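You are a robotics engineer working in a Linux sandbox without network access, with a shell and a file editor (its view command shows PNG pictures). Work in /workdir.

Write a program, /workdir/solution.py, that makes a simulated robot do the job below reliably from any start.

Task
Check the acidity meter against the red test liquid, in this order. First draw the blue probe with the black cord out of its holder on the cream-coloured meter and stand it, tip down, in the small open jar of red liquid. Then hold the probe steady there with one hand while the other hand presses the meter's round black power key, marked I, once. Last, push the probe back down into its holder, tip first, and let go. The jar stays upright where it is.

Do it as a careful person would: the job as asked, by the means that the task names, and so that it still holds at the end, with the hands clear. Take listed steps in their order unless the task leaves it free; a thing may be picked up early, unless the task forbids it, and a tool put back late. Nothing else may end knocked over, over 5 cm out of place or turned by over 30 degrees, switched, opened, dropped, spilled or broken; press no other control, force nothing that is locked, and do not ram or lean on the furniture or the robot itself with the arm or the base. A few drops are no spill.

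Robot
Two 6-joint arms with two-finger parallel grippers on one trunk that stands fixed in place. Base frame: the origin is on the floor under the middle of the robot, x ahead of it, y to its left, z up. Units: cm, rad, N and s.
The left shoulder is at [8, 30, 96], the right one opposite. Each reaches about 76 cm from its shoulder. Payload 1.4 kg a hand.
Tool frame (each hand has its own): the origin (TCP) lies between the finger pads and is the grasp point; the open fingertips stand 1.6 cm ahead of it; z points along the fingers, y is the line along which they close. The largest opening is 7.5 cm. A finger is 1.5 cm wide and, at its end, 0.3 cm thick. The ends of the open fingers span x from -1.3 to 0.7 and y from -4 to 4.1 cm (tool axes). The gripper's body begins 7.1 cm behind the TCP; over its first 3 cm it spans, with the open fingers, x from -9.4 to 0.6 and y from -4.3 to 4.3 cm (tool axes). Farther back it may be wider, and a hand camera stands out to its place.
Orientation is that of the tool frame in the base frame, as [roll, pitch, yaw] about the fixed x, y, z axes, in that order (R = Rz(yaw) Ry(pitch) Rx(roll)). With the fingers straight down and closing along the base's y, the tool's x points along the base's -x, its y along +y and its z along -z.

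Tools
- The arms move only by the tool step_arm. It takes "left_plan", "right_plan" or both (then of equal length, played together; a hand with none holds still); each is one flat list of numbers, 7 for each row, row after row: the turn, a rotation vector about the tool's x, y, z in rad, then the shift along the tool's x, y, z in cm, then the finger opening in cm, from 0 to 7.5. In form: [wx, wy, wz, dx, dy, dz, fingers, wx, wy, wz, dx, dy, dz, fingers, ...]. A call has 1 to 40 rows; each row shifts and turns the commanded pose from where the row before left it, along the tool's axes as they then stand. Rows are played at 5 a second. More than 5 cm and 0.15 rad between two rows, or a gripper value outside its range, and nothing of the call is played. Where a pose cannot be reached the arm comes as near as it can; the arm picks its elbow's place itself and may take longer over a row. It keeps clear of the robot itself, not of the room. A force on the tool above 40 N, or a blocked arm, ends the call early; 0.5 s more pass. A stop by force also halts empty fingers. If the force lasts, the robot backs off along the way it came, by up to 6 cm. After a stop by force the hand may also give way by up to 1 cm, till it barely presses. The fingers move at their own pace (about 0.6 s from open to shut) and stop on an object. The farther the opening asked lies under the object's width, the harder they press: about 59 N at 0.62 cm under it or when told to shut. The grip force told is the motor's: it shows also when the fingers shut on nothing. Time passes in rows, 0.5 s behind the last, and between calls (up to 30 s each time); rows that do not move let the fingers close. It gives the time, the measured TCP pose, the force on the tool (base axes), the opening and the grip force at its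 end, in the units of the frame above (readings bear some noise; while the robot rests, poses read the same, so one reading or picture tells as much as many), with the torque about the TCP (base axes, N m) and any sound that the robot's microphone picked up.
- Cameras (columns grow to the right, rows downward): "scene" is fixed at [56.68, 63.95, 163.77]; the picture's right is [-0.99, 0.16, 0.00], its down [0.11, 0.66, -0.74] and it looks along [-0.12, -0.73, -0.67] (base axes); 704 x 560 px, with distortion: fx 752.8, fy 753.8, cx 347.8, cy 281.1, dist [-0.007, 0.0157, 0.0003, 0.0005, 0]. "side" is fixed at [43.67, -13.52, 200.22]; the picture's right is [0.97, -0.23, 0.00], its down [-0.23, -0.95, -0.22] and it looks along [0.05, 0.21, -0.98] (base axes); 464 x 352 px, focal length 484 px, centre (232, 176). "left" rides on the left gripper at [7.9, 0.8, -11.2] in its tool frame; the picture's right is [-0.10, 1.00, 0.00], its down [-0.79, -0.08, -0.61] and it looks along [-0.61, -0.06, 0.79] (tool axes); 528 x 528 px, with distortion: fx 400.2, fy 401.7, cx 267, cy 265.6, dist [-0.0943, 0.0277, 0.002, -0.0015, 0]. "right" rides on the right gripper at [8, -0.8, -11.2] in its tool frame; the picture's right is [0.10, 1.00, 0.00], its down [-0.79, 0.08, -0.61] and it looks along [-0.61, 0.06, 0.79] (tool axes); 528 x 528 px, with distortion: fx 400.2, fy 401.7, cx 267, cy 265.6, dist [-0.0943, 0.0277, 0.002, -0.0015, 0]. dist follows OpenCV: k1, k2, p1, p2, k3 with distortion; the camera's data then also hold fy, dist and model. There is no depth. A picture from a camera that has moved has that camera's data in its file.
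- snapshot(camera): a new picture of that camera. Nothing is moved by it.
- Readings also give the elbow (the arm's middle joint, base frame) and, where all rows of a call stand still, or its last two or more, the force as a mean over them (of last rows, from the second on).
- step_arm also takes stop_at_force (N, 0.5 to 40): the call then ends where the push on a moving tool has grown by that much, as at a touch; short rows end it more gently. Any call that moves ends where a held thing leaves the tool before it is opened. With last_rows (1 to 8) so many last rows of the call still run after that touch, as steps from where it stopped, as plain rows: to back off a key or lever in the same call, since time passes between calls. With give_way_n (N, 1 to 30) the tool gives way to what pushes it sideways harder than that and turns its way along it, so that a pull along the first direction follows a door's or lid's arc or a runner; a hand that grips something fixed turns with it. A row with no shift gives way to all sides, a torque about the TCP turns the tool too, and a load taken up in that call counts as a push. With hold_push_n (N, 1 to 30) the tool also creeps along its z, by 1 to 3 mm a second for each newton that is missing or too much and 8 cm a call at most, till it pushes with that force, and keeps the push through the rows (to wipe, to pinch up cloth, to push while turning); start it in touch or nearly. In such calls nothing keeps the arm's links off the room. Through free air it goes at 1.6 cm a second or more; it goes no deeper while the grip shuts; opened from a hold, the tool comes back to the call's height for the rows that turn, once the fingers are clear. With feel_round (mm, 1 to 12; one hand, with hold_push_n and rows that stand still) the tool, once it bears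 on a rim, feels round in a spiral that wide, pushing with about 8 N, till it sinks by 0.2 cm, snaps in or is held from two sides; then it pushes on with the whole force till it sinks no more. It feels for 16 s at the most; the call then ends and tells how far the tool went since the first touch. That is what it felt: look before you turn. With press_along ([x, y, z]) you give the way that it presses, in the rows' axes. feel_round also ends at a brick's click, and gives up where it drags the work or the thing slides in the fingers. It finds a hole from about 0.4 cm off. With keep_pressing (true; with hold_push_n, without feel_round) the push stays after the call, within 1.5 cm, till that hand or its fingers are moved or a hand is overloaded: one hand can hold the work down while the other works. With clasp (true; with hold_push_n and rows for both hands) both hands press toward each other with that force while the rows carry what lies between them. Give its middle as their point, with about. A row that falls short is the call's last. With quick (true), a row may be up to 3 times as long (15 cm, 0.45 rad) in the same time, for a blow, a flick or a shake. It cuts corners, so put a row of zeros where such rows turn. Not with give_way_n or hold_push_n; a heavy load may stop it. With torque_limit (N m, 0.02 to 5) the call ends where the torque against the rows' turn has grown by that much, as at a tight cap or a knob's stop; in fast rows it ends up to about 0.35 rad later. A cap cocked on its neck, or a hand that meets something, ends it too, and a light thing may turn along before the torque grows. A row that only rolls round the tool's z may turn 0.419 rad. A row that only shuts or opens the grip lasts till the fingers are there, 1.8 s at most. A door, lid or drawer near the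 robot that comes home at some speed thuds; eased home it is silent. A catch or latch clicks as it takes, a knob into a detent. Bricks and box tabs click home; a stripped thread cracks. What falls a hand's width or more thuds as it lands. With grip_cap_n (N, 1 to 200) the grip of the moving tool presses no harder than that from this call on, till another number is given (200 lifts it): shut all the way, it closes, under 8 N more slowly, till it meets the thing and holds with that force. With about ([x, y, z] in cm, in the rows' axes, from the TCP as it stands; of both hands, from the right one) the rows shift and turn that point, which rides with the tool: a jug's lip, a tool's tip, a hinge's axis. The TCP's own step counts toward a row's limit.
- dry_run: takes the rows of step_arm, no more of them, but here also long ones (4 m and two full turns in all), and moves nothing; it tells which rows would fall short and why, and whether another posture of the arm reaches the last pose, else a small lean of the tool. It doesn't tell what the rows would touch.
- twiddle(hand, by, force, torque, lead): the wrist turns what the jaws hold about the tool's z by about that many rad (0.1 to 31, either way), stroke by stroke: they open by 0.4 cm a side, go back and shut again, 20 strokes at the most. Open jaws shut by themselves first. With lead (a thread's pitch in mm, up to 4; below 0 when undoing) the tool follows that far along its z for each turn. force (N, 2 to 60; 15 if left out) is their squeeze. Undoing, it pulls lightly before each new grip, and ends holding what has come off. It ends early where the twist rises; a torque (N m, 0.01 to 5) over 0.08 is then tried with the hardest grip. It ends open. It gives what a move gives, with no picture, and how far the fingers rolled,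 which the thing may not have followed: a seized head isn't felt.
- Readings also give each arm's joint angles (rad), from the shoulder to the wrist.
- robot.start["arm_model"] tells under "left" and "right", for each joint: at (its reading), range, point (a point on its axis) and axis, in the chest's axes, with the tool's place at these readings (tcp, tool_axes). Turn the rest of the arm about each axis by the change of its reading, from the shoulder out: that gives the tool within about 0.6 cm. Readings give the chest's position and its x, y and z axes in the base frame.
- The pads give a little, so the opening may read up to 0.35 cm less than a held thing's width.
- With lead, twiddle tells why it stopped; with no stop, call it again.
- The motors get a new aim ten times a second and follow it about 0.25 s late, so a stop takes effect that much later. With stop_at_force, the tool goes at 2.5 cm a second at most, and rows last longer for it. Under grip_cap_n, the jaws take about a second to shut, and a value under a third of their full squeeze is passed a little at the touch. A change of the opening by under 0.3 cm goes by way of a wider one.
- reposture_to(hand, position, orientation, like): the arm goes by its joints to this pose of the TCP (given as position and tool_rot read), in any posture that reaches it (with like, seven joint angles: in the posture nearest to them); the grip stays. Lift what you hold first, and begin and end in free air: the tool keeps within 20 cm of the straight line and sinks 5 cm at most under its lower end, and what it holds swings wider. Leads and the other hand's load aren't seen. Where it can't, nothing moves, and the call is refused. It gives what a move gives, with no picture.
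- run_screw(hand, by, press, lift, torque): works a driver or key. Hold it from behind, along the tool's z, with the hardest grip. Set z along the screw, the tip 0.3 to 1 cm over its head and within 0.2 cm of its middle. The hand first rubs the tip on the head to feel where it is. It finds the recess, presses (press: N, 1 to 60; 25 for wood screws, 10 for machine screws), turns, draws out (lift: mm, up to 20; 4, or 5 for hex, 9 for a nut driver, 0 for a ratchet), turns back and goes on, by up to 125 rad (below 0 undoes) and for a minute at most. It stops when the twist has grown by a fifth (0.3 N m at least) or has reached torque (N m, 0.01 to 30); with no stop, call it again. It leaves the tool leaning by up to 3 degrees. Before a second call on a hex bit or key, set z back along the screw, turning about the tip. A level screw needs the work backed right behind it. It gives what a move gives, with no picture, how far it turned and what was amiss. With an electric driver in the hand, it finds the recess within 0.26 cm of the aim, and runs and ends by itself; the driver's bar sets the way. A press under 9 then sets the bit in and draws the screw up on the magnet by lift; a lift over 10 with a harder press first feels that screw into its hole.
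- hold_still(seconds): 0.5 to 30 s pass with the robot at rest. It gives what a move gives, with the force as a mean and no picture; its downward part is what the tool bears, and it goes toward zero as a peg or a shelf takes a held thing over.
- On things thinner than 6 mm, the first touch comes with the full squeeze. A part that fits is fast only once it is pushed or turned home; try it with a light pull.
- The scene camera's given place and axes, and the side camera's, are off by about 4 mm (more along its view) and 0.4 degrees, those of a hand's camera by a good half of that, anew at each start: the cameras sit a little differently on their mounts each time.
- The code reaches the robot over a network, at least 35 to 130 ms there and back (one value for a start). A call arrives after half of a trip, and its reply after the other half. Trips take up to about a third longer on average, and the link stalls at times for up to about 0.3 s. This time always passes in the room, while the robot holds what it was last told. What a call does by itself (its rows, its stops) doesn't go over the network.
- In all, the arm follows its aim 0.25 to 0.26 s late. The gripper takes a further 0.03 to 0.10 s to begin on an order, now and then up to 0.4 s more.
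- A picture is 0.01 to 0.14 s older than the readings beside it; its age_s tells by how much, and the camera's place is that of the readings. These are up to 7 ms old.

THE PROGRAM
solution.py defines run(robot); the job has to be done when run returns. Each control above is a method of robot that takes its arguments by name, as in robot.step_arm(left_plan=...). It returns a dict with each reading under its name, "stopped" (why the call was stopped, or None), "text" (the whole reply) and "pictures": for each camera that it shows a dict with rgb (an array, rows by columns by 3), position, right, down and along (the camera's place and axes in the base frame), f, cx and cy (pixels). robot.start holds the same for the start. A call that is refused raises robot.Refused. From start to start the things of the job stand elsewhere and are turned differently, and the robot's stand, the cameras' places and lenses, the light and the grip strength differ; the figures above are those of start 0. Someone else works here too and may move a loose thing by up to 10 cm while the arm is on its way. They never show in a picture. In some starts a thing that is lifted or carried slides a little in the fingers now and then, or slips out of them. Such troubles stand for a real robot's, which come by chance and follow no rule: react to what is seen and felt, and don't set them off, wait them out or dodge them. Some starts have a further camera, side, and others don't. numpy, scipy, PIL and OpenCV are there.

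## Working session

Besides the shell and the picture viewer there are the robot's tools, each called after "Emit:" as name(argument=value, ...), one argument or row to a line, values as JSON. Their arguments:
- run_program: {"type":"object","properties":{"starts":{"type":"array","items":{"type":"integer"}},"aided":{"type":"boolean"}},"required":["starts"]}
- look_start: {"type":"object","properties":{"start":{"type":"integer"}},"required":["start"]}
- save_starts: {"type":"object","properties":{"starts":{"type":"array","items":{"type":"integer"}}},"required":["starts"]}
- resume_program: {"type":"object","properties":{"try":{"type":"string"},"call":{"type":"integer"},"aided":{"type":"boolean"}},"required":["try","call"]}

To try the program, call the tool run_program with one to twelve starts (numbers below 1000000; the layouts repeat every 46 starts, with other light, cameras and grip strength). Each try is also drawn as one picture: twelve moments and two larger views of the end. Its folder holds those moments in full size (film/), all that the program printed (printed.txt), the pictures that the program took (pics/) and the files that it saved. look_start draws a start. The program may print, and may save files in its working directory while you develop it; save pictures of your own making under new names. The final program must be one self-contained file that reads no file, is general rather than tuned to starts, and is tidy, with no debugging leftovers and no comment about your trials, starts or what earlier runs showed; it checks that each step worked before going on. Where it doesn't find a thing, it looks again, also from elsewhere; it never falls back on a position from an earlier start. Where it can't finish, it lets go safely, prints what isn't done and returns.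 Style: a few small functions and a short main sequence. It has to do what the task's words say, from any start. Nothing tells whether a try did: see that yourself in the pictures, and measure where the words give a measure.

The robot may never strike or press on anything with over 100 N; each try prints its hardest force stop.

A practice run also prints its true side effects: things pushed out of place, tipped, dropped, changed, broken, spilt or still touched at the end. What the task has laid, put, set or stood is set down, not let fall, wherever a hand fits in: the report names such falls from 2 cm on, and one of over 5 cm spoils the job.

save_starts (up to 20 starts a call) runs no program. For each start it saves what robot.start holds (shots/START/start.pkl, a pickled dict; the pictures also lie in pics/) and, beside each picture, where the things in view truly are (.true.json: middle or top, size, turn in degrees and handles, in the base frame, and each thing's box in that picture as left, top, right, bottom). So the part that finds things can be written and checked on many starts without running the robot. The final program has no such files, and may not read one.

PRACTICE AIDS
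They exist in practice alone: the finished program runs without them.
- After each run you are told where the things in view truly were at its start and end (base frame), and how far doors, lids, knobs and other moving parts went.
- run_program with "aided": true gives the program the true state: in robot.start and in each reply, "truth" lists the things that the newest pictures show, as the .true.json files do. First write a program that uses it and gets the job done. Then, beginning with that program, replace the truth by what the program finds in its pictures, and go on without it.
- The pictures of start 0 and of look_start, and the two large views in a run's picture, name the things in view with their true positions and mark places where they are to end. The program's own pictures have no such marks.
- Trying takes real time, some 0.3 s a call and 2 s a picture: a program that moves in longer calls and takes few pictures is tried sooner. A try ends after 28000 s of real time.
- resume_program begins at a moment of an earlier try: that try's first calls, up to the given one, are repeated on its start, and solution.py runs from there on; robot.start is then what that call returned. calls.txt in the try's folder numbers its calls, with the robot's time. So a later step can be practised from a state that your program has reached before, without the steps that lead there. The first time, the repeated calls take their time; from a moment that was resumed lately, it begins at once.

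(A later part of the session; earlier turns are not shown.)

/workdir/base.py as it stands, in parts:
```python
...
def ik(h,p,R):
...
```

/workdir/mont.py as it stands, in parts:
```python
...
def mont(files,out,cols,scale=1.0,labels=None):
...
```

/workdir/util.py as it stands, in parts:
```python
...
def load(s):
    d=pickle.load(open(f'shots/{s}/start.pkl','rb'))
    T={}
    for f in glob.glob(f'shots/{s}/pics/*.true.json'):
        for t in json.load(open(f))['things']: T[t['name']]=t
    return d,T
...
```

Emit:
run_program(
  starts=[0,3,4,31],
  aided=true,
)

```text
start 0: the program ran to its end; ended at 39 s after 40 calls; force stops 0; side effects: none; picture: runs/006_start0/film.png
truly, at the start (base frame, cm): meter probe middle [68.5, -2.4, 98.5], turned -90.0 degrees; red buffer jar middle [52.9, 13.9, 93.7], turned -135.0 degrees; meter power key middle [64.5, -7.5, 93.4], slid to -0.0 (shut 0.0, open 0.2); probe holder top [68.5, -2.4, 90.9], turned -90.0 degrees; tube clamp lever middle [37.4, -58.5, 101.0], turned to -0.0 degrees (shut 0.0, open 70.0); yellow screw cap middle [47.0, 40.0, 97.1], turned -90.0 degrees; red screw cap middle [42.0, 19.0, 90.7], turned -90.0 degrees; tube connector middle [34.7, -57.9, 90.7], turned -52.0 degrees; yellow buffer jar middle [47.0, 40.0, 93.7], turned -90.0 degrees; white screw cap middle [45.0, 50.0, 97.1], turned -90.0 degrees; sample jar middle [45.0, 50.0, 93.7], turned -90.0 degrees; peristaltic pump middle [46.4, -62.0, 98.2], turned -73.0 degrees; feed tube middle [32.4, -72.0, 94.7]; green test lead middle [53.6, -46.7, 109.5]; thumb nut middle [59.5, 30.0, 93.3], turned -90.0 degrees; flow cell middle [40.1, -69.7, 114.3], turned -90.0 degrees
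truly, at the end (base frame, cm): meter probe middle [68.5, -2.4, 98.5], turned -90.0 degrees; red buffer jar middle [52.9, 13.9, 93.7], turned -135.0 degrees; meter power key middle [64.5, -7.5, 93.4], slid to -0.0 (shut 0.0, open 0.2); probe holder top [68.5, -2.4, 90.9], turned -90.0 degrees; yellow screw cap middle [47.0, 40.0, 97.1], turned -90.0 degrees; red screw cap middle [42.0, 19.0, 90.7], turned -90.0 degrees; green test lead middle [53.6, -46.7, 109.5]; yellow buffer jar middle [47.0, 40.0, 93.7], turned -90.0 degrees; white screw cap middle [45.0, 50.0, 97.1], turned -90.0 degrees; tube clamp lever middle [37.4, -58.5, 101.0], turned to -0.0 degrees (shut 0.0, open 70.0); sample jar middle [45.0, 50.0, 93.7], turned -90.0 degrees; counter zero key middle [60.0, -34.2, 98.3], slid to -0.0 (shut 0.0, open 0.2); green banana plug middle [62.7, -30.2, 102.5], turned -90.0 degrees; current knob middle [59.1, -33.0, 93.6], turned to 0.0 degrees (shut 0.0, open 270.0); thumb nut middle [59.5, 30.0, 93.3], turned -90.0 degrees; yellow banana plug middle [64.5, -34.0, 102.5], turned -90.0 degrees
truly, parts that move: meter power key slides from 0 (shut) to 2 (open) mm: -0 at the start, -0 to -0 on the way, -0 at the end; tube clamp lever turns from 0 (shut) to 70 (open) degrees: -0 at the start, -0 to -0 on the way, -0 at the end; calibration key slides from 0 (shut) to 2 (open) mm: -0 at the start, -0 to -0 on the way, -0 at the end; supply power switch turns from -12 (shut) to 12 (open) degrees: -12 at the start, -12 to -12 on the way, -12 at the end; output key slides from 0 (shut) to 2 (open) mm: -0 at the start, -0 to -0 on the way, -0 at the end; counter zero key slides from 0 (shut) to 2 (open) mm: -0 at the start, -0 to -0 on the way, -0 at the end; current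 knob turns from 0 (shut) to 270 (open) degrees: 0 at the start, 0 to 0 on the way, 0 at the end
e 2.3 []
left cmd [ 48.33   5.76 113.27] err [-0.3   0.34  0.17] rot [0.24 0.31 0.66] F [-4.9, 3.3, -5.2] op 7.5 None 5.3 []
left cmd [ 52.83  12.01 110.46] err [-0.27  0.18  0.61] rot [-0.19 -0.46  0.07] F [0.5, -0.4, 2.1] op 7.5 None 6.9 []
left cmd [ 50.94   2.6  111.24] err [ 0.12 -0.1  -0.33] rot [ 0.01  0.31 -0.27] F [4.3, -2.2, 0.9] op 7.5 None 8.7 []
left cmd [ 45.03   0.7  110.73] err [ 0.2   0.02 -0.09] rot [ 0.32  0.49 -0.17] F [3.4, -3.3, 3.7] op 7.5 None 10.2 []
left cmd [ 47.82   4.94 112.91] err [-0.06 -0.12  0.36] rot [-0.57 -0.62  0.11] F [-5.9, 2.6, -5.0] op 7.5 None 11.6 []
left cmd [ 45.35  -1.74 111.72] err [-0.16  0.13 -0.38] rot [ 0.5   0.52 -0.34] F [-0.7, 1.2, -1.7] op 7.5 None 13.3 []
left cmd [ 48.81   8.24 111.39] err [-0.02 -0.03 -0.48] rot [0.32 0.61 0.29] F [3.5, -2.4, 1.7] op 7.5 None 15.1 []
left cmd [ 44.83   1.49 111.41] err [-0.21  0.03  0.27] rot [-0.19 -0.32 -0.42] F [-3.0, 4.4, -3.9] op 7.5 None 16.7 []
left cmd [ 46.21   2.16 110.18] err [-0.02 -0.18 -0.41] rot [0.33 0.8  0.08] F [4.6, -3.0, 3.5] op 7.5 None 17.8 []
left cmd [ 30.  30. 116.] err [ 0.33 -0.07  0.03] rot [ 0.02 -0.52 -0.19] F [2.1, 0.0, 3.5] op 7.5 None 20.8 []
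right cmd [ 30. -30. 116.] err [-0.01 -0.22 -0.27] rot [-0.03  0.62  0.07] F [2.9, -1.9, 5.5] op 7.5 None 23.2 []
right cmd [ 48.02 -10.34 112.89] err [-0.12 -0.17  0.36] rot [ 0.14 -0.29 -0.01] F [1.3, 1.0, 2.3] op 7.5 None 25.7 []
right cmd [ 43.31  -8.34 111.04] err [ 0.28  0.14 -0.04] rot [0.01 0.14 0.58] F [3.4, 2.9, 4.7] op 7.5 None 26.9 []
right cmd [ 50.46 -13.38 110.06] err [-0.02  0.02  0.18] rot [-0.04 -0.27 -0.54] F [-3.9, -1.3, -3.8] op 7.5 None 28.6 []
right cmd [ 48.08  -5.78 110.09] err [ 0.05 -0.09  0.34] rot [ 0.37 -0.19  0.53] F [-4.3, -3.3, -4.6] op 7.5 None 30.6 []
right cmd [ 46.07  -6.17 111.41] err [ 0.04 -0.26  0.38] rot [-0.06 -0.63 -0.18] F [-5.4, -3.5, -3.1] op 7.5 None 31.7 []
right cmd [ 47.91 -13.33 111.32] err [ 0.18  0.21 -0.31] rot [-0.32  0.41 -0.25] F [6.6, 3.0, 5.2] op 7.5 None 33.3 []
right cmd [ 47.24 -12.17 113.52] err [-0.07  0.01  0.41] rot [ 0.54 -0.47  0.33] F [-8.9, -4.2, -8.7] op 7.5 None 34.4 []
right cmd [ 49.13 -15.07 111.92] err [-0.14 -0.04  0.31] rot [ 0.32 -0.78 -0.57] F [-5.8, -1.6, -4.4] op 7.5 None 35.6 []
right cmd [ 49.04 -15.66 114.2 ] err [-0.17  0.    0.45] rot [ 0.23 -0.75 -0.31] F [-5.8, -1.4, -4.7] op 7.5 None 36.6 []
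right cmd [ 30. -30. 116.] err [ 0.22 -0.06  0.07] rot [ 0.07 -0.29  0.14] F [-0.9, -1.6, -2.4] op 7.5 None 39.1 []

start 3: the program ran to its end; ended at 34 s after 26 calls; force stops 0; side effects: none; picture: runs/006_start3/film.png
truly, at the start (base frame, cm): meter probe middle [78.5, -2.4, 98.5], turned -90.0 degrees; red buffer jar middle [44.4, 5.5, 93.7], turned -151.0 degrees; meter power key middle [74.5, -7.5, 93.4], slid to -0.0 (shut 0.0, open 0.2); probe holder top [78.5, -2.4, 90.9], turned -90.0 degrees; red screw cap middle [52.0, 19.0, 90.7], turned -90.0 degrees; yellow buffer jar middle [57.0, 40.0, 93.7], turned -90.0 degrees; yellow screw cap middle [57.0, 40.0, 97.1], turned -90.0 degrees; sample jar middle [55.0, 50.0, 93.7], turned -90.0 degrees; white screw cap middle [55.0, 50.0, 97.1], turned -90.0 degrees; current knob middle [69.1, -33.0, 93.6], turned to 0.0 degrees (shut 0.0, open 270.0); thumb nut middle [69.5, 30.0, 93.3], turned -90.0 degrees; thumb nut middle [69.5, 22.0, 93.3], turned -90.0 degrees; output key middle [70.0, -27.4, 93.6], slid to -0.0 (shut 0.0, open 0.2); supply power switch middle [69.8, -23.8, 93.5], turned to -12.0 degrees (shut -12.0, open 12.0); counter zero key middle [70.0, -34.2, 98.3], slid to -0.0 (shut 0.0, open 0.2); stained titanium electrode middle [71.6, 26.0, 92.2], turned -90.0 degrees
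truly, at the end (base frame, cm): meter probe middle [78.5, -2.4, 98.5], turned -90.0 degrees; red buffer jar middle [44.4, 5.5, 93.7], turned -151.0 degrees; meter power key middle [74.5, -7.5, 93.4], slid to -0.0 (shut 0.0, open 0.2); probe holder top [78.5, -2.4, 90.9], turned -90.0 degrees; yellow screw cap middle [57.0, 40.0, 97.1], turned -90.0 degrees; red screw cap middle [52.0, 19.0, 90.7], turned -90.0 degrees; yellow buffer jar middle [57.0, 40.0, 93.7], turned -90.0 degrees; white screw cap middle [55.0, 50.0, 97.1], turned -90.0 degrees; green test lead middle [63.6, -46.7, 109.5]; sample jar middle [55.0, 50.0, 93.7], turned -90.0 degrees; counter zero key middle [70.0, -34.2, 98.3], slid to -0.0 (shut 0.0, open 0.2); green banana plug middle [72.7, -30.2, 102.5], turned -90.0 degrees
truly, parts that move: meter power key slides from 0 (shut) to 2 (open) mm: -0 at the start, -0 to -0 on the way, -0 at the end; current knob turns from 0 (shut) to 270 (open) degrees: 0 at the start, 0 to 0 on the way, 0 at the end; output key slides from 0 (shut) to 2 (open) mm: -0 at the start, -0 to -0 on the way, -0 at the end; supply power switch turns from -12 (shut) to 12 (open) degrees: -12 at the start, -12 to -12 on the way, -12 at the end; counter zero key slides from 0 (shut) to 2 (open) mm: -0 at the start, -0 to -0 on the way, -0 at the end; calibration key slides from 0 (shut) to 2 (open) mm: -0 at the start, -0 to -0 on the way, -0 at the end
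left cmd [ 26.81  29.98 102.  ] err [ 0.12 -0.02 -0.28] rot [-0.05  0.69 -0.  ] F [-0.1, 0.3, -1.7] op 7.49 None 1.8 []
left cmd [ 30.  30. 116.] err [ 0.   -0.01 -0.46] rot [ 0.08  0.91 -0.04] F [0.0, -1.0, -1.4] op 7.49 None 4.0 []
left cmd [ 56.5    5.95 110.02] err [ 0.15  0.35 -0.81] rot [0.33 0.78 0.47] F [-2.7, 0.5, -2.6] op 7.49 None 7.8 []
left cmd [ 30.  30. 116.] err [ 0.28 -0.13  0.07] rot [-0.08 -0.12 -0.77] F [1.8, -0.8, 2.8] op 7.49 None 11.5 []
right cmd [ 26.57 -29.86 102.  ] err [-0.18 -0.15 -0.28] rot [ 0.05  0.52 -0.11] F [-2.7, 1.6, -3.9] op 7.49 None 13.3 []
right cmd [ 30. -30. 116.] err [-0.08 -0.02 -0.29] rot [-0.08  0.79  0.04] F [0.4, 0.7, -2.4] op 7.49 None 15.5 []
right cmd [ 55.36  -9.57 111.68] err [-0.27 -0.25  0.74] rot [ 0.36 -0.52 -0.05] F [0.0, 0.2, 1.5] op 7.49 None 18.5 []
right cmd [ 54.78 -12.87 110.64] err [-0.    0.07 -1.64] rot [-0.73  2.08 -0.5 ] F [-2.2, -1.3, -5.1] op 7.49 None 19.8 []
right cmd [ 55.36 -12.98 112.36] err [-0.09  0.13 -0.19] rot [-0.04  0.18 -0.33] F [1.4, 0.6, 0.4] op 7.49 None 21.0 []
right cmd [ 57.88 -13.99 110.06] err [-0.1   0.07  0.44] rot [ 0.21 -0.42 -0.29] F [3.7, 2.4, 1.5] op 7.49 None 22.3 []
right cmd [ 56.77 -12.59 110.79] err [ 0.06 -0.22  0.11] rot [-0.04 -0.07  0.18] F [-3.2, -1.1, -1.5] op 7.49 None 23.4 []
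right cmd [ 58.4  -17.67 110.66] err [ 0.05 -0.01 -0.76] rot [ 0.03  0.86 -0.25] F [5.9, 0.8, 2.8] op 7.49 None 24.9 []
right cmd [ 56.19  -8.8  110.25] err [ 0.   -0.02 -0.33] rot [-0.22  0.51  0.38] F [6.6, 2.7, 4.6] op 7.49 None 26.9 []
right cmd [ 56.43 -16.35 111.7 ] err [ 0.05 -0.09 -0.5 ] rot [-0.09  0.31 -0.27] F [-0.4, 0.3, -0.7] op 7.49 None 28.6 []
right cmd [ 57.23 -10.53 110.59] err [-0.33 -0.06 -0.11] rot [-0.34  0.44  0.44] F [-1.8, -1.2, -1.6] op 7.49 None 30.3 []
right cmd [ 30. -30. 116.] err [0.3  0.07 0.09] rot [ 0.07 -0.29 -0.04] F [3.0, 0.3, 4.9] op 7.49 None 33.6 []

start 4: the program ran to its end; ended at 35 s after 26 calls; force stops 0; side effects: none; picture: runs/006_start4/film.png
truly, at the start (base frame, cm): meter probe middle [73.5, -7.4, 98.5], turned -90.0 degrees; red buffer jar middle [60.6, -1.9, 93.7], turned 102.0 degrees; meter power key middle [69.5, -12.5, 93.4], slid to -0.0 (shut 0.0, open 0.2); probe holder top [73.5, -7.4, 90.9], turned -90.0 degrees; yellow buffer jar middle [52.0, 35.0, 93.7], turned -90.0 degrees; red screw cap middle [47.0, 14.0, 90.7], turned -90.0 degrees; yellow screw cap middle [52.0, 35.0, 97.1], turned -90.0 degrees; sample jar middle [50.0, 45.0, 93.7], turned -90.0 degrees; thumb nut middle [64.5, 25.0, 93.3], turned -90.0 degrees; supply power switch middle [64.8, -28.8, 93.5], turned to -12.0 degrees (shut -12.0, open 12.0); current knob middle [64.1, -38.0, 93.6], turned to 0.0 degrees (shut 0.0, open 270.0); thumb nut middle [64.5, 17.0, 93.3], turned -90.0 degrees; tube clamp lever middle [42.4, -63.5, 101.0], turned to -0.0 degrees (shut 0.0, open 70.0); bench scale tare button middle [66.1, 42.6, 91.9], slid to -0.0 (shut 0.0, open 0.2); stained titanium electrode middle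 [66.6, 21.0, 92.2], turned -90.0 degrees; salt-crusted titanium electrode middle [67.7, 33.8, 90.0], turned -98.0 degrees
truly, at the end (base frame, cm): meter probe middle [73.5, -7.4, 98.5], turned -90.0 degrees; red buffer jar middle [60.6, -1.9, 93.7], turned 102.0 degrees; meter power key middle [69.5, -12.5, 93.4], slid to -0.0 (shut 0.0, open 0.2); probe holder top [73.5, -7.4, 90.9], turned -90.0 degrees; yellow screw cap middle [52.0, 35.0, 97.1], turned -90.0 degrees; yellow buffer jar middle [52.0, 35.0, 93.7], turned -90.0 degrees; red screw cap middle [47.0, 14.0, 90.7], turned -90.0 degrees; green test lead middle [58.6, -51.7, 109.5]; tube clamp lever middle [42.4, -63.5, 101.0], turned to -0.0 degrees (shut 0.0, open 70.0); green banana plug middle [67.7, -35.2, 102.5], turned -90.0 degrees; counter zero key middle [65.0, -39.2, 98.3], slid to -0.0 (shut 0.0, open 0.2); thumb nut middle [64.5, 25.0, 93.3], turned -90.0 degrees; supply power switch middle [64.8, -28.8, 93.5], turned to -12.0 degrees (shut -12.0, open 12.0); current knob middle [64.1, -38.0, 93.6], turned to 0.0 degrees (shut 0.0, open 270.0); output key middle [65.0, -32.4, 93.6], slid to -0.0 (shut 0.0, open 0.2); yellow banana plug middle [69.5, -39.0, 102.5], turned -90.0 degrees
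truly, parts that move: meter power key slides from 0 (shut) to 2 (open) mm: -0 at the start, -0 to -0 on the way, -0 at the end; supply power switch turns from -12 (shut) to 12 (open) degrees: -12 at the start, -12 to -12 on the way, -12 at the end; current knob turns from 0 (shut) to 270 (open) degrees: 0 at the start, 0 to 0 on the way, 0 at the end; tube clamp lever turns from 0 (shut) to 70 (open) degrees: -0 at the start, -0 to -0 on the way, -0 at the end; bench scale tare button slides from 0 (shut) to 2 (open) mm: -0 at the start, -0 to -0 on the way, -0 at the end; calibration key slides from 0 (shut) to 2 (open) mm: -0 at the start, -0 to -0 on the way, -0 at the end; output key slides from 0 (shut) to 2 (open) mm: -0 at the start, -0 to -0 on the way, -0 at the end; counter zero key slides from 0 (shut) to 2 (open) mm: -0 at the start, -0 to -0 on the way, -0 at the end
left cmd [ 26.7   30.07 102.  ] err [-0.01 -0.15 -0.27] rot [ 0.01  0.57 -0.11] F [0.0, 0.0, -2.1] op 7.5 None 1.8 []
left cmd [ 30.  30. 116.] err [-0.18 -0.03 -0.43] rot [ 0.02  1.2  -0.08] F [0.8, -1.0, -1.7] op 7.5 None 3.9 []
left cmd [ 51.5    0.95 110.02] err [-0.37  0.13 -0.07] rot [0.19 0.19 0.23] F [-5.5, 4.2, -3.1] op 7.5 None 7.4 []
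left cmd [ 30.  30. 116.] err [ 0.26 -0.16  0.12] rot [ 0.07 -0.52 -0.15] F [1.9, -0.3, 2.0] op 7.5 None 10.9 []
right cmd [ 26.46 -30.21 102.  ] err [ 0.19  0.   -0.25] rot [ 0.    0.52 -0.  ] F [0.4, -0.2, -1.5] op 7.5 None 12.7 []
right cmd [ 30. -30. 116.] err [ 0.01 -0.14 -0.3 ] rot [ 0.08  0.91 -0.04] F [0.8, 1.1, 0.0] op 7.5 None 14.9 []
right cmd [ 52.06 -18.18 114.1 ] err [-0.24 -0.34  0.25] rot [ 0.01  0.43 -0.38] F [2.6, 1.2, 3.4] op 7.5 None 17.4 []
right cmd [ 56.57 -24.86 110.08] err [-0.16 -0.11  0.35] rot [-0.01 -0.02 -0.49] F [-11.1, 1.6, -7.8] op 7.5 None 19.0 []
right cmd [ 50.36 -14.57 111.68] err [ 0.2   0.03 -0.36] rot [0.19 0.67 0.17] F [4.1, 0.7, 2.1] op 7.5 None 21.0 []
right cmd [ 53.56 -25.55 111.74] err [ 0.05 -0.21  0.25] rot [-0.15 -0.27 -0.43] F [-5.0, 0.1, -4.0] op 7.5 None 22.9 []
right cmd [ 55.1  -23.42 110.61] err [-0.15  0.02  0.11] rot [ 0.1  -0.17  0.33] F [-4.4, -0.1, -3.3] op 7.5 None 23.9 []
right cmd [ 50.5   -9.33 112.65] err [-0.07  0.16 -0.18] rot [0.03 0.05 0.3 ] F [-5.0, -4.3, -4.2] op 7.5 None 26.4 []
right cmd [ 51.32 -17.64 112.62] err [ 0.05 -0.02 -0.43] rot [-0.01  0.55 -0.05] F [-5.7, -1.2, -4.8] op 7.5 None 28.3 []
right cmd [ 50.08  -9.68 110.28] err [ 0.11  0.01 -1.41] rot [-0.9   2.03  0.25] F [-2.3, -1.2, -4.7] op 7.5 None 29.9 []
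right cmd [ 55.36 -24.53 111.13] err [-0.02 -0.06  0.21] rot [-0.15 -0.3  -0.62] F [1.5, 0.3, 1.7] op 7.5 None 32.3 []
right cmd [ 30. -30. 116.] err [0.34 0.   0.26] rot [ 0.22 -0.41  0.36] F [1.2, -0.1, 1.2] op 7.5 None 34.9 []

start 31: the program ran to its end; ended at 36 s after 32 calls; force stops 0; side effects: none; picture: runs/006_start31/film.png
truly, at the start (base frame, cm): meter probe middle [68.5, -12.4, 98.5], turned -90.0 degrees; red buffer jar middle [55.5, 4.3, 93.7], turned -48.0 degrees; meter power key middle [64.5, -17.5, 93.4], slid to -0.0 (shut 0.0, open 0.2); probe holder top [68.5, -12.4, 90.9], turned -90.0 degrees; yellow screw cap middle [47.0, 30.0, 97.1], turned -90.0 degrees; white screw cap middle [45.0, 40.0, 97.1], turned -90.0 degrees; yellow buffer jar middle [47.0, 30.0, 93.7], turned -90.0 degrees; sample jar middle [45.0, 40.0, 93.7], turned -90.0 degrees; red screw cap middle [42.0, 9.0, 90.7], turned -90.0 degrees; green test lead middle [53.6, -56.7, 109.5]; thumb nut middle [59.5, 20.0, 93.3], turned -90.0 degrees; bench scale tare button middle [61.1, 37.6, 91.9], slid to -0.0 (shut 0.0, open 0.2); peristaltic pump middle [46.4, -72.0, 98.2], turned -73.0 degrees; thumb nut middle [59.5, 12.0, 93.3], turned -90.0 degrees; salt-crusted titanium electrode middle [62.7, 28.8, 90.0], turned -98.0 degrees; tube fitting middle [63.5, 21.0, 91.2], turned -90.0 degrees
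truly, at the end (base frame, cm): meter probe middle [68.5, -12.4, 98.5], turned -90.0 degrees; red buffer jar middle [55.5, 4.3, 93.7], turned -48.0 degrees; meter power key middle [64.5, -17.5, 93.4], slid to -0.0 (shut 0.0, open 0.2); probe holder top [68.5, -12.4, 90.9], turned -90.0 degrees; yellow screw cap middle [47.0, 30.0, 97.1], turned -90.0 degrees; white screw cap middle [45.0, 40.0, 97.1], turned -90.0 degrees; yellow buffer jar middle [47.0, 30.0, 93.7], turned -90.0 degrees; sample jar middle [45.0, 40.0, 93.7], turned -90.0 degrees; red screw cap middle [42.0, 9.0, 90.7], turned -90.0 degrees; green test lead middle [53.6, -56.7, 109.5]; green banana plug middle [62.7, -40.2, 102.5], turned -90.0 degrees; supply power switch middle [59.8, -33.8, 93.5], turned to -12.0 degrees (shut -12.0, open 12.0); counter zero key middle [60.0, -44.2, 98.3], slid to -0.0 (shut 0.0, open 0.2); output key middle [60.0, -37.4, 93.6], slid to -0.0 (shut 0.0, open 0.2); current knob middle [59.1, -43.0, 93.6], turned to 0.0 degrees (shut 0.0, open 270.0); thumb nut middle [59.5, 20.0, 93.3], turned -90.0 degrees
truly, parts that move: meter power key slides from 0 (shut) to 2 (open) mm: -0 at the start, -0 to -0 on the way, -0 at the end; bench scale tare button slides from 0 (shut) to 2 (open) mm: -0 at the start, -0 to -0 on the way, -0 at the end; current knob turns from 0 (shut) to 270 (open) degrees: 0 at the start, 0 to 0 on the way, 0 at the end; pump speed knob turns from 0 (shut) to 270 (open) degrees: 135 at the start, 135 to 135 on the way, 135 at the end; supply power switch turns from -12 (shut) to 12 (open) degrees: -12 at the start, -12 to -12 on the way, -12 at the end; calibration key slides from 0 (shut) to 2 (open) mm: -0 at the start, -0 to -0 on the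 way, -0 at the end; counter zero key slides from 0 (shut) to 2 (open) mm: -0 at the start, -0 to -0 on the way, -0 at the end; output key slides from 0 (shut) to 2 (open) mm: -0 at the start, -0 to -0 on the way, -0 at the end
left cmd [ 30.  30. 116.] err [ 0.01  0.03 -0.26] rot [ 0.17  0.79 -0.09] F [-0.4, -0.4, -2.3] op 7.5 None 2.2 []
left cmd [ 51.42   1.77 111.04] err [-0.09  0.19  0.16] rot [-0.16  0.14  0.44] F [3.5, -2.0, 4.0] op 7.5 None 5.6 []
left cmd [ 50.38  -0.81 110.2 ] err [-0.05  0.07  0.13] rot [-0.09  0.11 -0.36] F [-6.1, 4.8, -6.7] op 7.5 None 6.9 []
left cmd [ 46.5   -4.05 110.02] err [ 0.06 -0.18 -0.45] rot [ 0.44  0.3  -0.29] F [4.5, -4.2, 4.0] op 7.5 None 8.3 []
left cmd [ 51.27  -1.92 110.21] err [-0.07  0.01 -0.22] rot [-0.    0.31  0.31] F [6.6, -4.7, 4.4] op 7.5 None 9.8 []
left cmd [ 46.14  -6.2  110.6 ] err [-0.03  0.11  0.27] rot [-0.27 -0.2  -0.39] F [-1.8, 0.5, -2.2] op 7.5 None 11.3 []
left cmd [ 30.  30. 116.] err [ 0.18 -0.07  0.16] rot [-0.07 -0.92  0.27] F [1.2, -0.6, 1.4] op 7.5 None 15.0 []
right cmd [ 30. -30. 116.] err [-0.04 -0.06 -0.25] rot [-0.03  1.02 -0.11] F [0.6, -1.5, 0.0] op 7.5 None 17.3 []
right cmd [ 47.06 -23.18 114.1 ] err [-0.37 -0.33 -0.11] rot [-0.39  0.1  -0.8 ] F [-3.7, -1.1, -4.8] op 7.5 None 19.5 []
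right cmd [ 46.82 -10.65 110.57] err [-0.32 -0.12  0.17] rot [ 0.06 -0.04  0.25] F [-3.7, -1.9, -3.0] op 7.5 None 21.6 []
right cmd [ 51.57 -29.86 110.08] err [-0.14  0.04  0.29] rot [-0.25  0.07 -0.34] F [-3.0, 0.8, -2.1] op 7.5 None 24.4 []
right cmd [ 50.34 -22.01 111.18] err [-0.   -0.02  0.46] rot [ 0.03 -0.67  0.33] F [-2.2, -0.9, -1.0] op 7.5 None 26.2 []
right cmd [ 48.62 -17.64 111.67] err [ 0.15  0.04 -0.32] rot [-0.    0.7   0.26] F [4.9, 0.7, 4.5] op 7.5 None 27.7 []
right cmd [ 54.04 -15.68 110.11] err [ 0.08 -0.07  0.15] rot [ 0.39 -0.53  0.04] F [-8.0, -3.4, -7.1] op 7.5 None 28.9 []
right cmd [ 47.33 -15.77 110.04] err [ 0.15 -0.19  0.01] rot [ 0.16  0.03 -0.14] F [6.0, 1.8, 5.4] op 7.5 None 30.4 []
right cmd [ 45.36 -19.57 111.68] err [ 0.02  0.03 -0.22] rot [-0.17  0.61 -0.27] F [3.0, 0.7, 4.0] op 7.5 None 31.8 []
right cmd [ 54.17 -23.02 110.07] err [-0.16 -0.03  0.48] rot [-0.15 -0.86 -0.35] F [-8.4, 0.2, -5.6] op 7.5 None 33.5 []
right cmd [ 30. -30. 116.] err [0.14 0.18 0.02] rot [ 0.02 -0.29  0.33] F [0.7, -0.1, -1.4] op 7.5 None 36.1 []
```

```bash
cd /workdir; ls runs; cat > vis.py <<'E'
import cv2, numpy as np
from scipy.spatial.transform import Rotation as Rot
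from scipy.optimize import least_squares
from scipy.ndimage import map_coordinates
UP=np.array([0,0,1.])
SLOPE=.38
FACE_UP=np.array([np.cos(SLOPE),0,np.sin(SLOPE)]);FACE_N=np.array([-np.sin(SLOPE),0,np.cos(SLOPE)])
KEY=np.array([-4,-5.1,3.44])
def unit(v): return v/np.linalg.norm(v,axis=-1,keepdims=True)
class View:
    def __init__(s,pic):
        s.rgb=pic['rgb'].astype('f4');s.p=np.array(pic['position'],float)
        s.R=Rot.from_matrix(np.column_stack([pic[k] for k in('right','down','along')])).as_matrix()
        s.f=np.array([pic['f'],pic.get('fy',pic['f'])]);s.c=np.array([pic['cx'],pic['cy']]);s.dist=np.array(pic.get('dist',np.zeros(5)),float)
        s.grey=np.log(s.rgb.mean(2)+20)
    def project(s,P,p=None,R=None):
        Q=(np.asarray(P,float)-(s.p if p is None else p))@(s.R if R is None else R)
        x,y=np.moveaxis(np.clip(Q[...,:2]/np.maximum(Q[...,2:],1e-3),-1.5,1.5),-1,0)
        k1,k2,p1,p2,_=s.dist;r=x*x+y*y;g=1+k1*r+k2*r*r
        return s.c+s.f*np.stack([x*g+2*p1*x*y+p2*(r+2*x*x),y*g+p1*(r+2*y*y)+2*p2*x*y],-1)
def sample(img,uv,cval=0):
    return map_coordinates(img,[uv[...,1],uv[...,0]],order=1,cval=cval)
def face(a,b): return KEY+np.multiply.outer(a,[0,-1.,0])+np.multiply.outer(b,FACE_UP)
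def meter_edges(eye,probe=False):
    """points, tangents, direction to darker side, group"""
    out=[]
    def line(a,b,dark,n,g):
        a,b=np.array(a,float),np.array(b,float)
        for t in (np.arange(n)+.5)/n: out.append((a+(b-a)*t,unit(b-a),np.array(dark,float),g))
    Y=np.array([0,1.,0])
    line(face(-1.3,2.96),face(6.3,2.96),FACE_UP,12,0);line(face(-1.3,6.5),face(6.3,6.5),-FACE_UP,12,1)
    line(face(-1.47,3.1),face(-1.47,6.3),-Y,7,2);line(face(6.47,3.1),face(6.47,6.3),Y,7,3)
    for k,a in enumerate((0,5)):
        for t in np.arange(14)*2*np.pi/14:
            d=np.cos(t)*Y+np.sin(t)*FACE_UP
            out.append((face(a,0)+.82*d,np.cross(FACE_N,d),-d,4+k))
    r=.4
    for g,(a,b,side) in enumerate(((face(-3,-2.5),face(-3,9),Y),(face(8,-2.5),face(8,9),-Y),(face(-2.5,-3.2),face(7.5,-3.2),-FACE_UP))):
        c=a-r*side-r*FACE_N;t=unit(b-a);v=unit(np.cross(t,np.cross(eye-c,t)));n=np.cross(t,v);n*=np.sign(n@side) if abs(n@side)>.3 else np.sign(n@side)
        if v@side>0.15: n=unit(side+FACE_N)
        line(c+r*n,c+r*n+b-a,side,10,6+g)
    s=unit(np.cross(UP,eye))
    if probe:
        for k,sg in enumerate((-1,1)):
            line(sg*.8*s+12.2*UP,sg*.8*s+14.4*UP,-sg*s,5,9+k);line(sg*.6*s+9*UP,sg*.6*s+11.3*UP,-sg*s,5,11+k)
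    return [np.array(x) for x in zip(*out)]
def normals(view,P,T,D):
    uv=view.project(P);t=unit(view.project(P+.05*T)-uv);n=np.stack([-t[...,1],t[...,0]],-1)
    return uv,n*np.sign((n*(view.project(P+.05*D)-uv)).sum(-1,keepdims=True))
def gradient(img,blur,soft=.03):
    g=cv2.GaussianBlur(img,(0,0),blur);G=np.dstack([cv2.Sobel(g,-1,1,0),cv2.Sobel(g,-1,0,1)])/8
    return G/(np.linalg.norm(G,axis=2,keepdims=True)+soft/blur)
def register(view,O,probe=False,reach=60,dbg=None):
    P,T,D,grp=meter_edges(view.p-O,probe);P=P+O
    G=np.pad(gradient(view.grey,1.8),((300,300),(300,300),(0,0)));p0,R0=view.p.copy(),view.R.copy()
    axis=unit(P.mean(0)-p0);best=(-1,)
    for roll in np.radians(np.arange(-8,8.1,2)):
        view.R=Rot.from_rotvec(axis*roll).as_matrix()@R0;uv,n=normals(view,P,T,D);S=0
        for (u,v),m in zip(np.clip(uv.round().astype(int)+300,reach,G.shape[0]-reach-1),n):
            S=S-G[v-reach:v+reach+1,u-reach:u+reach+1]@m.astype('f4')
        j,i=np.unravel_index(S.argmax(),S.shape)
        if S.max()/len(P)>best[0]: best=(S.max()/len(P),view.R,uv+[i-reach,j-reach])
    view.R=R0
    def moved(x): return p0+x[3:],Rot.from_rotvec(x[:3]).as_matrix()@R0
    prior=np.array([10,10,10,1,1,1])*1.
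    x=least_squares(lambda x:np.r_[(view.project(P,*moved(x))-best[2]).ravel()*.1,x*prior*3],np.zeros(6)).x
    img=cv2.GaussianBlur(view.rgb.mean(2),(0,0),.7)
    for w in(5,3,2,2):
        view.p,view.R=moved(x);uv,n=normals(view,P,T,D);o=np.arange(-w,w+.1,.25)
        Q=uv[:,None]+o[:,None]*n[:,None];a,b=sample(img,Q-.7*n[:,None],np.nan),sample(img,Q+.7*n[:,None],np.nan);e=np.nan_to_num((a-b)/(a+b+40))
        e=e*np.exp(-.5*(o/w/1.5)**2);k=e.argmax(1);ok=(e.max(1)>.012)&(k>0)&(k<len(o)-1)
        tgt=uv+o[k,None]*n;wt=np.where((grp>5)&(grp<9),.4,1)*ok
        x=least_squares(lambda x:np.r_[wt*((view.project(P,*moved(x))-tgt)*n).sum(1),x*prior*.5],x,loss='cauchy',f_scale=.6).x
    view.p,view.R=moved(x);res=((tgt-view.project(P))*n).sum(1)
    if dbg is not None: dbg.update(P=P,grp=grp,res=res,ok=ok,x=x,coarse=best[0],n=n,scale=np.linalg.norm(P-view.p,axis=1)/view.f[0])
    return (ok&(abs(res)<1)).mean()
E
cat > cal.py <<'E'
from vis import *;from base import *;from mont import mont
import glob
ims=[];RES={};rows=[]
for f in sorted(glob.glob('runs/006*/log.pkl')):
  print(f)
  for l in pickle.load(open(f,'rb')):
    h=l['cam'];O,qc=l['tag'];v=View(l['pic']);p0=v.p.copy();d={};sc=register(v,O,True,dbg=d);x=d['x']
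    tcp=np.array(l['read'][h+'_position']);Rr=Rot.from_euler('xyz',l['read'][h+'_tool_rot']).as_matrix();R=Rot.from_rotvec(x[:3]).as_matrix()
    dt=v.p+R@(tcp-p0)-tcp;q=ik(h,tcp,Rr)
    print(h[0],'%.2f %.2f'%(d['coarse'],sc),'w',np.degrees(x[:3]).round(1),'tool',np.degrees(Rr.T@x[:3]).round(1),'tcp',dt.round(1),'q',q.round(1),'dq',np.degrees(q-qc).round(1))
    for g in set(d['grp']):
        m=(d['grp']==g)&d['ok']
        if m.sum()>2: RES.setdefault(g,[]).append(np.median((d['res']*d['scale'])[m]))
    im=cv2.resize(l['pic']['rgb'][...,::-1].copy(),None,fx=1.5,fy=1.5)
    for u,o in zip(v.project(d['P']),d['ok']&(abs(d['res'])<1)): cv2.circle(im,tuple((u*1.5+.25).round().astype(int)),1,(0,255,0) if o else (0,0,255),-1)
    ims.append(im[:400,150:650][::-1,::-1])
for g in RES: print(g,np.median(RES[g]).round(3),np.std(RES[g]).round(3))
mont(ims[::5][:12],'m.png',4)
E
python3 cal.py
```

```text
004_start0
005_start0
006_start0
006_start3
006_start31
006_start4
runs/006_start0/log.pkl
l 0.77 0.82 w [0.9 1.4 1.6] tool [-1.1  1.6 -1.2] tcp [-0.5  0.3  0.1] q [-0.5  0.5  0.7  1.2  0.1  0.1] dq [ 0.1 -0.5  0.1  0.8 -0.5 -0.4]
l 0.78 0.86 w [0.3 1.9 1.1] tool [ 0.1  1.3 -1.7] tcp [-0.3  0.3 -0.1] q [-0.2  0.5  0.7  1.2  0.5  0.5] dq [ 0.2 -0.8 -0.1  0.3  0.1  0. ]
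l 0.78 0.91 w [0.1 0.8 1.1] tool [-0.5  0.8 -1. ] tcp [-0.3  0.4 -0.1] q [-0.5  0.7  0.4  1.3  0.  -0. ] dq [ 0.1  0.5 -0.1 -0.1  0.3  0.1]
l 0.78 0.82 w [0.5 1.  1.1] tool [-0.9  1.1 -0.6] tcp [-0.3  0.3 -0.4] q [-0.7  0.4  1.1  0.9 -0.3 -0.3] dq [ 0.3  0.9 -1.4  1.   0.4  0.3]
l 0.78 0.87 w [0.6 1.4 1.1] tool [-0.6  1.5 -1. ] tcp [-0.4  0.2 -0. ] q [-0.5  0.6  0.5  1.3  0.   0. ] dq [-0.1 -0.9  1.1 -1.  -0.  -0.3]
l 0.75 0.78 w [0.8 0.7 1.2] tool [-1.3  0.9 -0.4] tcp [-0.3  0.2 -0.3] q [-0.8  0.7  0.5  1.3 -0.3 -0.4] dq [ 0.  -1.3  3.1 -1.2  0.2  0.3]
l 0.72 0.80 w [0.  2.  0.5] tool [ 0.6  1.6 -1.3] tcp [ 0.2  0.4 -0.3] q [-0.4  0.4  1.   1.   0.2  0.2] dq [-0.1  0.2  0.6 -0.1 -0.3 -0.3]
l 0.78 0.84 w [0.4 1.1 0.9] tool [-0.6  1.2 -0.6] tcp [-0.3  0.4 -0.2] q [-0.7  0.4  0.9  1.1 -0.2 -0.2] dq [-0.1 -0.7  0.6 -0.3  0.2  0.3]
l 0.79 0.85 w [0.5 1.2 0.8] tool [-0.6  1.3 -0.6] tcp [-0.3  0.2 -0.3] q [-0.6  0.4  1.   0.9 -0.2 -0.2] dq [-0.2  0.9 -0.8  0.8 -0.  -0.3]
r 0.74 0.82 w [ 2.8  3.2 -2.8] tool [-0.8  2.5  4.4] tcp [ 0.3 -0.1 -0.3] q [0.5 0.5 0.7 1.3 0.1 0.2] dq [-0.1 -0.3 -0.3  0.3 -0.1 -0.1]
r 0.75 0.80 w [ 3.3  2.6 -2.1] tool [-0.9  2.2  4.1] tcp [ 0.4 -0.3 -0.5] q [0.6 0.2 1.3 0.9 0.4 0.4] dq [-0.3  0.6 -0.7 -0.1 -0.6 -0.6]
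r 0.77 0.82 w [ 3.2  3.3 -2.5] tool [-1.2  1.7  4.8] tcp [ 0.2  0.  -0.6] q [ 0.3  0.3  1.1  0.9 -0.1 -0.1] dq [ 0.2 -0.2 -0.1 -0.   0.6  0.4]
r 0.68 0.81 w [ 2.9  2.  -2.7] tool [-0.3  1.9  4. ] tcp [ 0.3 -0.3 -0.6] q [0.6 0.5 0.7 1.2 0.4 0.5] dq [-0.3 -0.2 -0.3 -0.  -0.6 -0.6]
r 0.72 0.78 w [ 2.8  2.  -3.2] tool [-0.3  1.9  4.2] tcp [ 0.3 -0.4 -0.5] q [0.6 0.7 0.4 1.5 0.3 0.5] dq [-0.1 -0.6  0.2 -0.2  0.4 -0.2]
r 0.77 0.86 w [ 2.8  3.5 -2.6] tool [-1.   2.2  4.6] tcp [ 0.2  0.1 -0.4] q [0.4 0.3 1.1 1.  0.  0. ] dq [ 0.3  0.9 -0.6  0.3  0.5  0.3]
r 0.76 0.76 w [ 3.2  2.6 -2.7] tool [-1.   1.5  4.6] tcp [ 0.1 -0.1 -0.3] q [0.4 0.3 0.9 1.2 0.1 0.1] dq [-0.1 -0.4 -0.2 -0.1 -0.5 -0.1]
r 0.73 0.72 w [ 2.7  3.  -3.1] tool [-1.   1.5  4.7] tcp [-0.   0.1 -0.4] q [ 0.3  0.4  0.8  1.3 -0.1 -0.1] dq [ 0.1 -1.4  1.7 -1.3  0.3  0.6]
r 0.74 0.75 w [ 3.1  3.2 -2.9] tool [-1.5  1.3  4.9] tcp [ 0.   0.1 -0.5] q [ 0.3  0.5  0.6  1.4 -0.1 -0.2] dq [ 0.1 -1.1  1.  -0.7  0.3  0.4]
runs/006_start3/log.pkl
l 0.74 0.76 w [4.3 2.4 0.4] tool [-1.9  4.3  1.5] tcp [-0.3  0.3 -1.3] q [-0.4  0.7  0.5  1.   0.1  0.1] dq [ 0.4 -0.7  2.8 -1.3 -0.1 -0.1]
r 0.69 0.78 w [-0.9 -1.6  0.8] tool [ 0.3 -1.5 -1.4] tcp [-1.   0.6  0.5] q [0.4 0.7 0.3 1.2 0.2 0.2] dq [-0.2 -0.7 -0.3  0.5 -0.2 -0. ]
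r 0.72 0.69 w [-0.5 -1.6  1.1] tool [-0.  -1.4 -1.4] tcp [-1.   0.3  0.4] q [0.3 0.6 0.7 1.1 0.  0. ] dq [ 0.2  0.7  1.8 -0.3  0.4  0.5]
r 0.77 0.72 w [-0.5 -1.6  1.2] tool [-0.2 -1.4 -1.5] tcp [-0.9  0.3  0.6] q [0.3 0.6 0.6 1.1 0.  0. ] dq [ 0.3 -0.4  1.  -0.5  0.4  0.4]
r 0.77 0.77 w [-0.3 -1.4  1.1] tool [-0.3 -1.2 -1.4] tcp [-0.5  0.2  0.6] q [ 0.3  0.8  0.4  1.2 -0.1 -0.1] dq [ 0.1 -0.1 -0.7  0.3  0.3  0.4]
r 0.74 0.72 w [-0.5 -1.8  0.9] tool [ 0.1 -1.5 -1.4] tcp [-0.9  0.1  0.6] q [ 0.3  0.8  0.3  1.3 -0.  -0. ] dq [-0.3  0.8 -1.9  1.  -0.3 -0.4]
r 0.77 0.66 w [-0.6 -1.9  0.8] tool [ 0.4 -1.3 -1.6] tcp [-0.8  0.1  0.6] q [ 0.2  0.7  0.6  1.1 -0.3 -0.3] dq [-0.  -0.4  2.2 -1.1  0.   0.3]
r 0.77 0.78 w [-0.9 -1.3  1. ] tool [-0.  -1.1 -1.4] tcp [-0.7  0.4  0.4] q [0.5 0.6 0.7 1.  0.2 0.2] dq [-0.1  0.2  0.2  0.1 -0.4 -0.3]
r 0.76 0.69 w [-0.9 -1.8  0.5] tool [ 0.8 -1.2 -1.4] tcp [-0.9  0.5  0.7] q [ 0.2  0.7  0.4  1.2 -0.2 -0.2] dq [-0.1 -2.5  6.  -3.2  0.1  0.1]
r 0.76 0.80 w [-0.6 -1.4  1. ] tool [-0.1 -1.2 -1.4] tcp [-0.7  0.3  0.5] q [0.4 0.7 0.4 1.2 0.1 0.1] dq [ 0.  -1.4  2.7 -0.7 -0.2 -0.4]
runs/006_start31/log.pkl
l 0.72 0.74 w [-0.5 -1.9  1. ] tool [-1.5 -1.6  0.2] tcp [ 0.5 -0.2  0.4] q [-0.5  0.7  0.6  1.1  0.3  0.3] dq [ 0.1 -0.5  0.5 -0.1 -0.1 -0.4]
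l 0.66 0.73 w [ 0.3 -2.8  2.4] tool [-3.2 -1.8  0. ] tcp [-1.2 -0.2  1. ] q [-0.6  0.7  0.6  1.1  0.2  0.1] dq [ 0.2  0.2 -0.7  0.6  0.5  0.3]
l 0.70 0.78 w [-0.3 -2.3  1.7] tool [-1.9 -2.1 -0.4] tcp [-0.9 -0.5  0.9] q [-0.7  0.5  0.9  0.9 -0.1 -0.1] dq [-0.1  0.6 -0.2  0.   0.   0.2]
l 0.66 0.62 w [-0.4 -2.   1.3] tool [-1.7 -1.7 -0. ] tcp [-0.5  0.   0.8] q [-0.6  0.7  0.6  1.   0.1  0.1] dq [-0.  -0.5  1.4 -0.7 -0.1 -0.4]
l 0.69 0.78 w [-0.2 -2.9  1.8] tool [-2.1 -2.7 -0.4] tcp [-1.1 -0.8  0.7] q [-0.8  0.7  0.4  1.2 -0.2 -0.2] dq [ 0.2 -0.9  1.2 -0.7  0.4  0.4]
r 0.75 0.80 w [-0.6  3.3 -1. ] tool [0.2 3.3 1.1] tcp [-0.  -0.2 -0.7] q [ 0.1  0.2  1.   1.2 -0.1 -0.2] dq [-0.1 -1.1  1.6 -0.4  0.7  0.3]
r 0.69 0.78 w [-0.7  2.2 -0.1] tool [ 0.9  1.9 -0.8] tcp [ 0.  -0.9 -0.9] q [0.6 0.4 1.  1.2 0.5 0.6] dq [ 0.1 -0.9  0.9 -0.2 -0.1 -0.2]
r 0.77 0.74 w [ 0.4  3.4 -0.6] tool [-1.3  2.2  2.3] tcp [ 0.2  0.1 -0.7] q [-0.2  0.4  1.   1.2 -0.6 -0.7] dq [ 0.2 -0.1 -0.6  0.6  0.5  0.3]
r 0.71 0.78 w [-0.4  3.  -0.8] tool [-0.1  2.9  1. ] tcp [-0.2 -0.4 -0.7] q [ 0.1  0.4  0.8  1.3 -0.1 -0.2] dq [-0.1 -0.1 -0.7  0.2 -0.2 -0.4]
r 0.74 0.80 w [-0.8  3.  -0.6] tool [0.8 3.1 0.2] tcp [ 0.  -0.4 -0.9] q [0.3 0.4 0.9 1.2 0.1 0.2] dq [-0.1  0.9 -0.8  0.5 -0.4 -0.2]
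r 0.71 0.84 w [-1.1  4.9 -0.4] tool [ 1.1  4.9 -0.3] tcp [-0.4 -0.8 -2.3] q [0.3 0.7 0.4 1.3 0.2 0.3] dq [-0.2 -1.5  2.8 -1.9 -0.3 -0.1]
r 0.73 0.81 w [ 0.1  1.4 -0.3] tool [0.1 1.4 0.3] tcp [ 0.1 -0.7 -0.1] q [0.4 0.3 1.  1.2 0.2 0.3] dq [-0.4  0.2 -0.3  0.  -0.3 -0.1]
r 0.65 0.80 w [-1.3  2.8 -0.7] tool [ 1.   3.  -0.1] tcp [-0.1  0.  -1. ] q [0.3 0.  1.4 0.9 0.1 0.1] dq [ 0.1  0.5 -0.4  0.5  0.3  0.3]
r 0.77 0.75 w [-0.   3.1 -0.4] tool [-0.9  2.7  1.3] tcp [ 0.  -0.2 -0.9] q [ 0.1  0.5  0.7  1.2 -0.3 -0.3] dq [ 0.1 -1.2  1.2 -0.8  0.5  0.2]
runs/006_start4/log.pkl
l 0.77 0.80 w [-0.6  2.9  1.4] tool [ 0.3  2.1 -2.4] tcp [ 0.1 -0.1 -0.4] q [-0.6  0.5  0.8  0.9 -0.  -0. ] dq [-0.2 -1.1  1.7 -0.4 -0.3 -0.2]
r 0.67 0.83 w [ 0.7 -4.7  0.9] tool [ 0.1 -4.7 -1.3] tcp [-0.3  0.1  2.2] q [ 0.2  0.6  0.4  1.4 -0.1 -0.1] dq [-0.4  1.2 -3.2  2.4 -0.1  0.1]
r 0.76 0.80 w [ 0.1 -3.4  1.1] tool [ 0.7 -2.6 -2.4] tcp [-0.2 -0.3  1.1] q [-0.   0.6  0.6  1.2 -0.5 -0.6] dq [-0.1 -0.2 -0.6  0.6  0.3  0.4]
r 0.76 0.80 w [-0.3 -2.9  0.6] tool [ 0.1 -2.8 -1. ] tcp [-0.5  0.7  1.1] q [0.4 0.3 1.1 1.  0.1 0.1] dq [-0.3  0.8 -0.5  0.3 -0.6  0. ]
r 0.76 0.78 w [-0.  -3.3  1. ] tool [ 0.7 -2.6 -2.2] tcp [-0.2 -0.3  1.2] q [-0.   0.4  0.9  1.1 -0.5 -0.5] dq [-0.2  0.1 -0.6  0.2  0.3  0.1]
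r 0.78 0.78 w [ 0.1 -3.3  1. ] tool [ 0.6 -2.7 -2. ] tcp [-0.2 -0.4  1.1] q [ 0.   0.5  0.8  1.1 -0.4 -0.5] dq [-0.1 -0.5  0.6 -0.2 -0.3 -0.3]
r 0.77 0.78 w [ 1.  -2.6  1. ] tool [-1.5 -2.5  0.1] tcp [-0.4  0.4  0.8] q [0.5 0.6 0.5 1.3 0.4 0.4] dq [ 0.2 -0.8  2.  -1.2 -0.1 -0.1]
r 0.79 0.74 w [ 0.6 -3.1  1.1] tool [-0.3 -3.1 -1.1] tcp [-0.3  0.2  0.9] q [ 0.3  0.6  0.4  1.5 -0.  -0.1] dq [-0.1 -0.9  2.7 -1.3 -0.1  0. ]
r 0.79 0.82 w [ 0.9 -1.9  1.2] tool [-1.5 -1.9 -0.2] tcp [-0.5  0.3  0.7] q [0.5 0.5 0.8 1.2 0.4 0.4] dq [-0.2  1.3  0.4  0.4 -0.4 -0.2]
r 0.76 0.79 w [ 0.  -3.4  1. ] tool [ 0.7 -2.6 -2.2] tcp [-0.2 -0.2  1.1] q [-0.   0.6  0.7  1.2 -0.5 -0.5] dq [ 0.1 -0.5  0.5 -0.5  0.6  0.5]
0 -0.0 0.012
1 -0.002 0.007
2 -0.001 0.012
3 0.0 0.011
4 0.046 0.021
5 0.042 0.018
6 0.026 0.027
7 0.047 0.042
8 0.143 0.045
9 0.071 0.044
10 0.056 0.053
11 0.045 0.034
12 0.047 0.064
```

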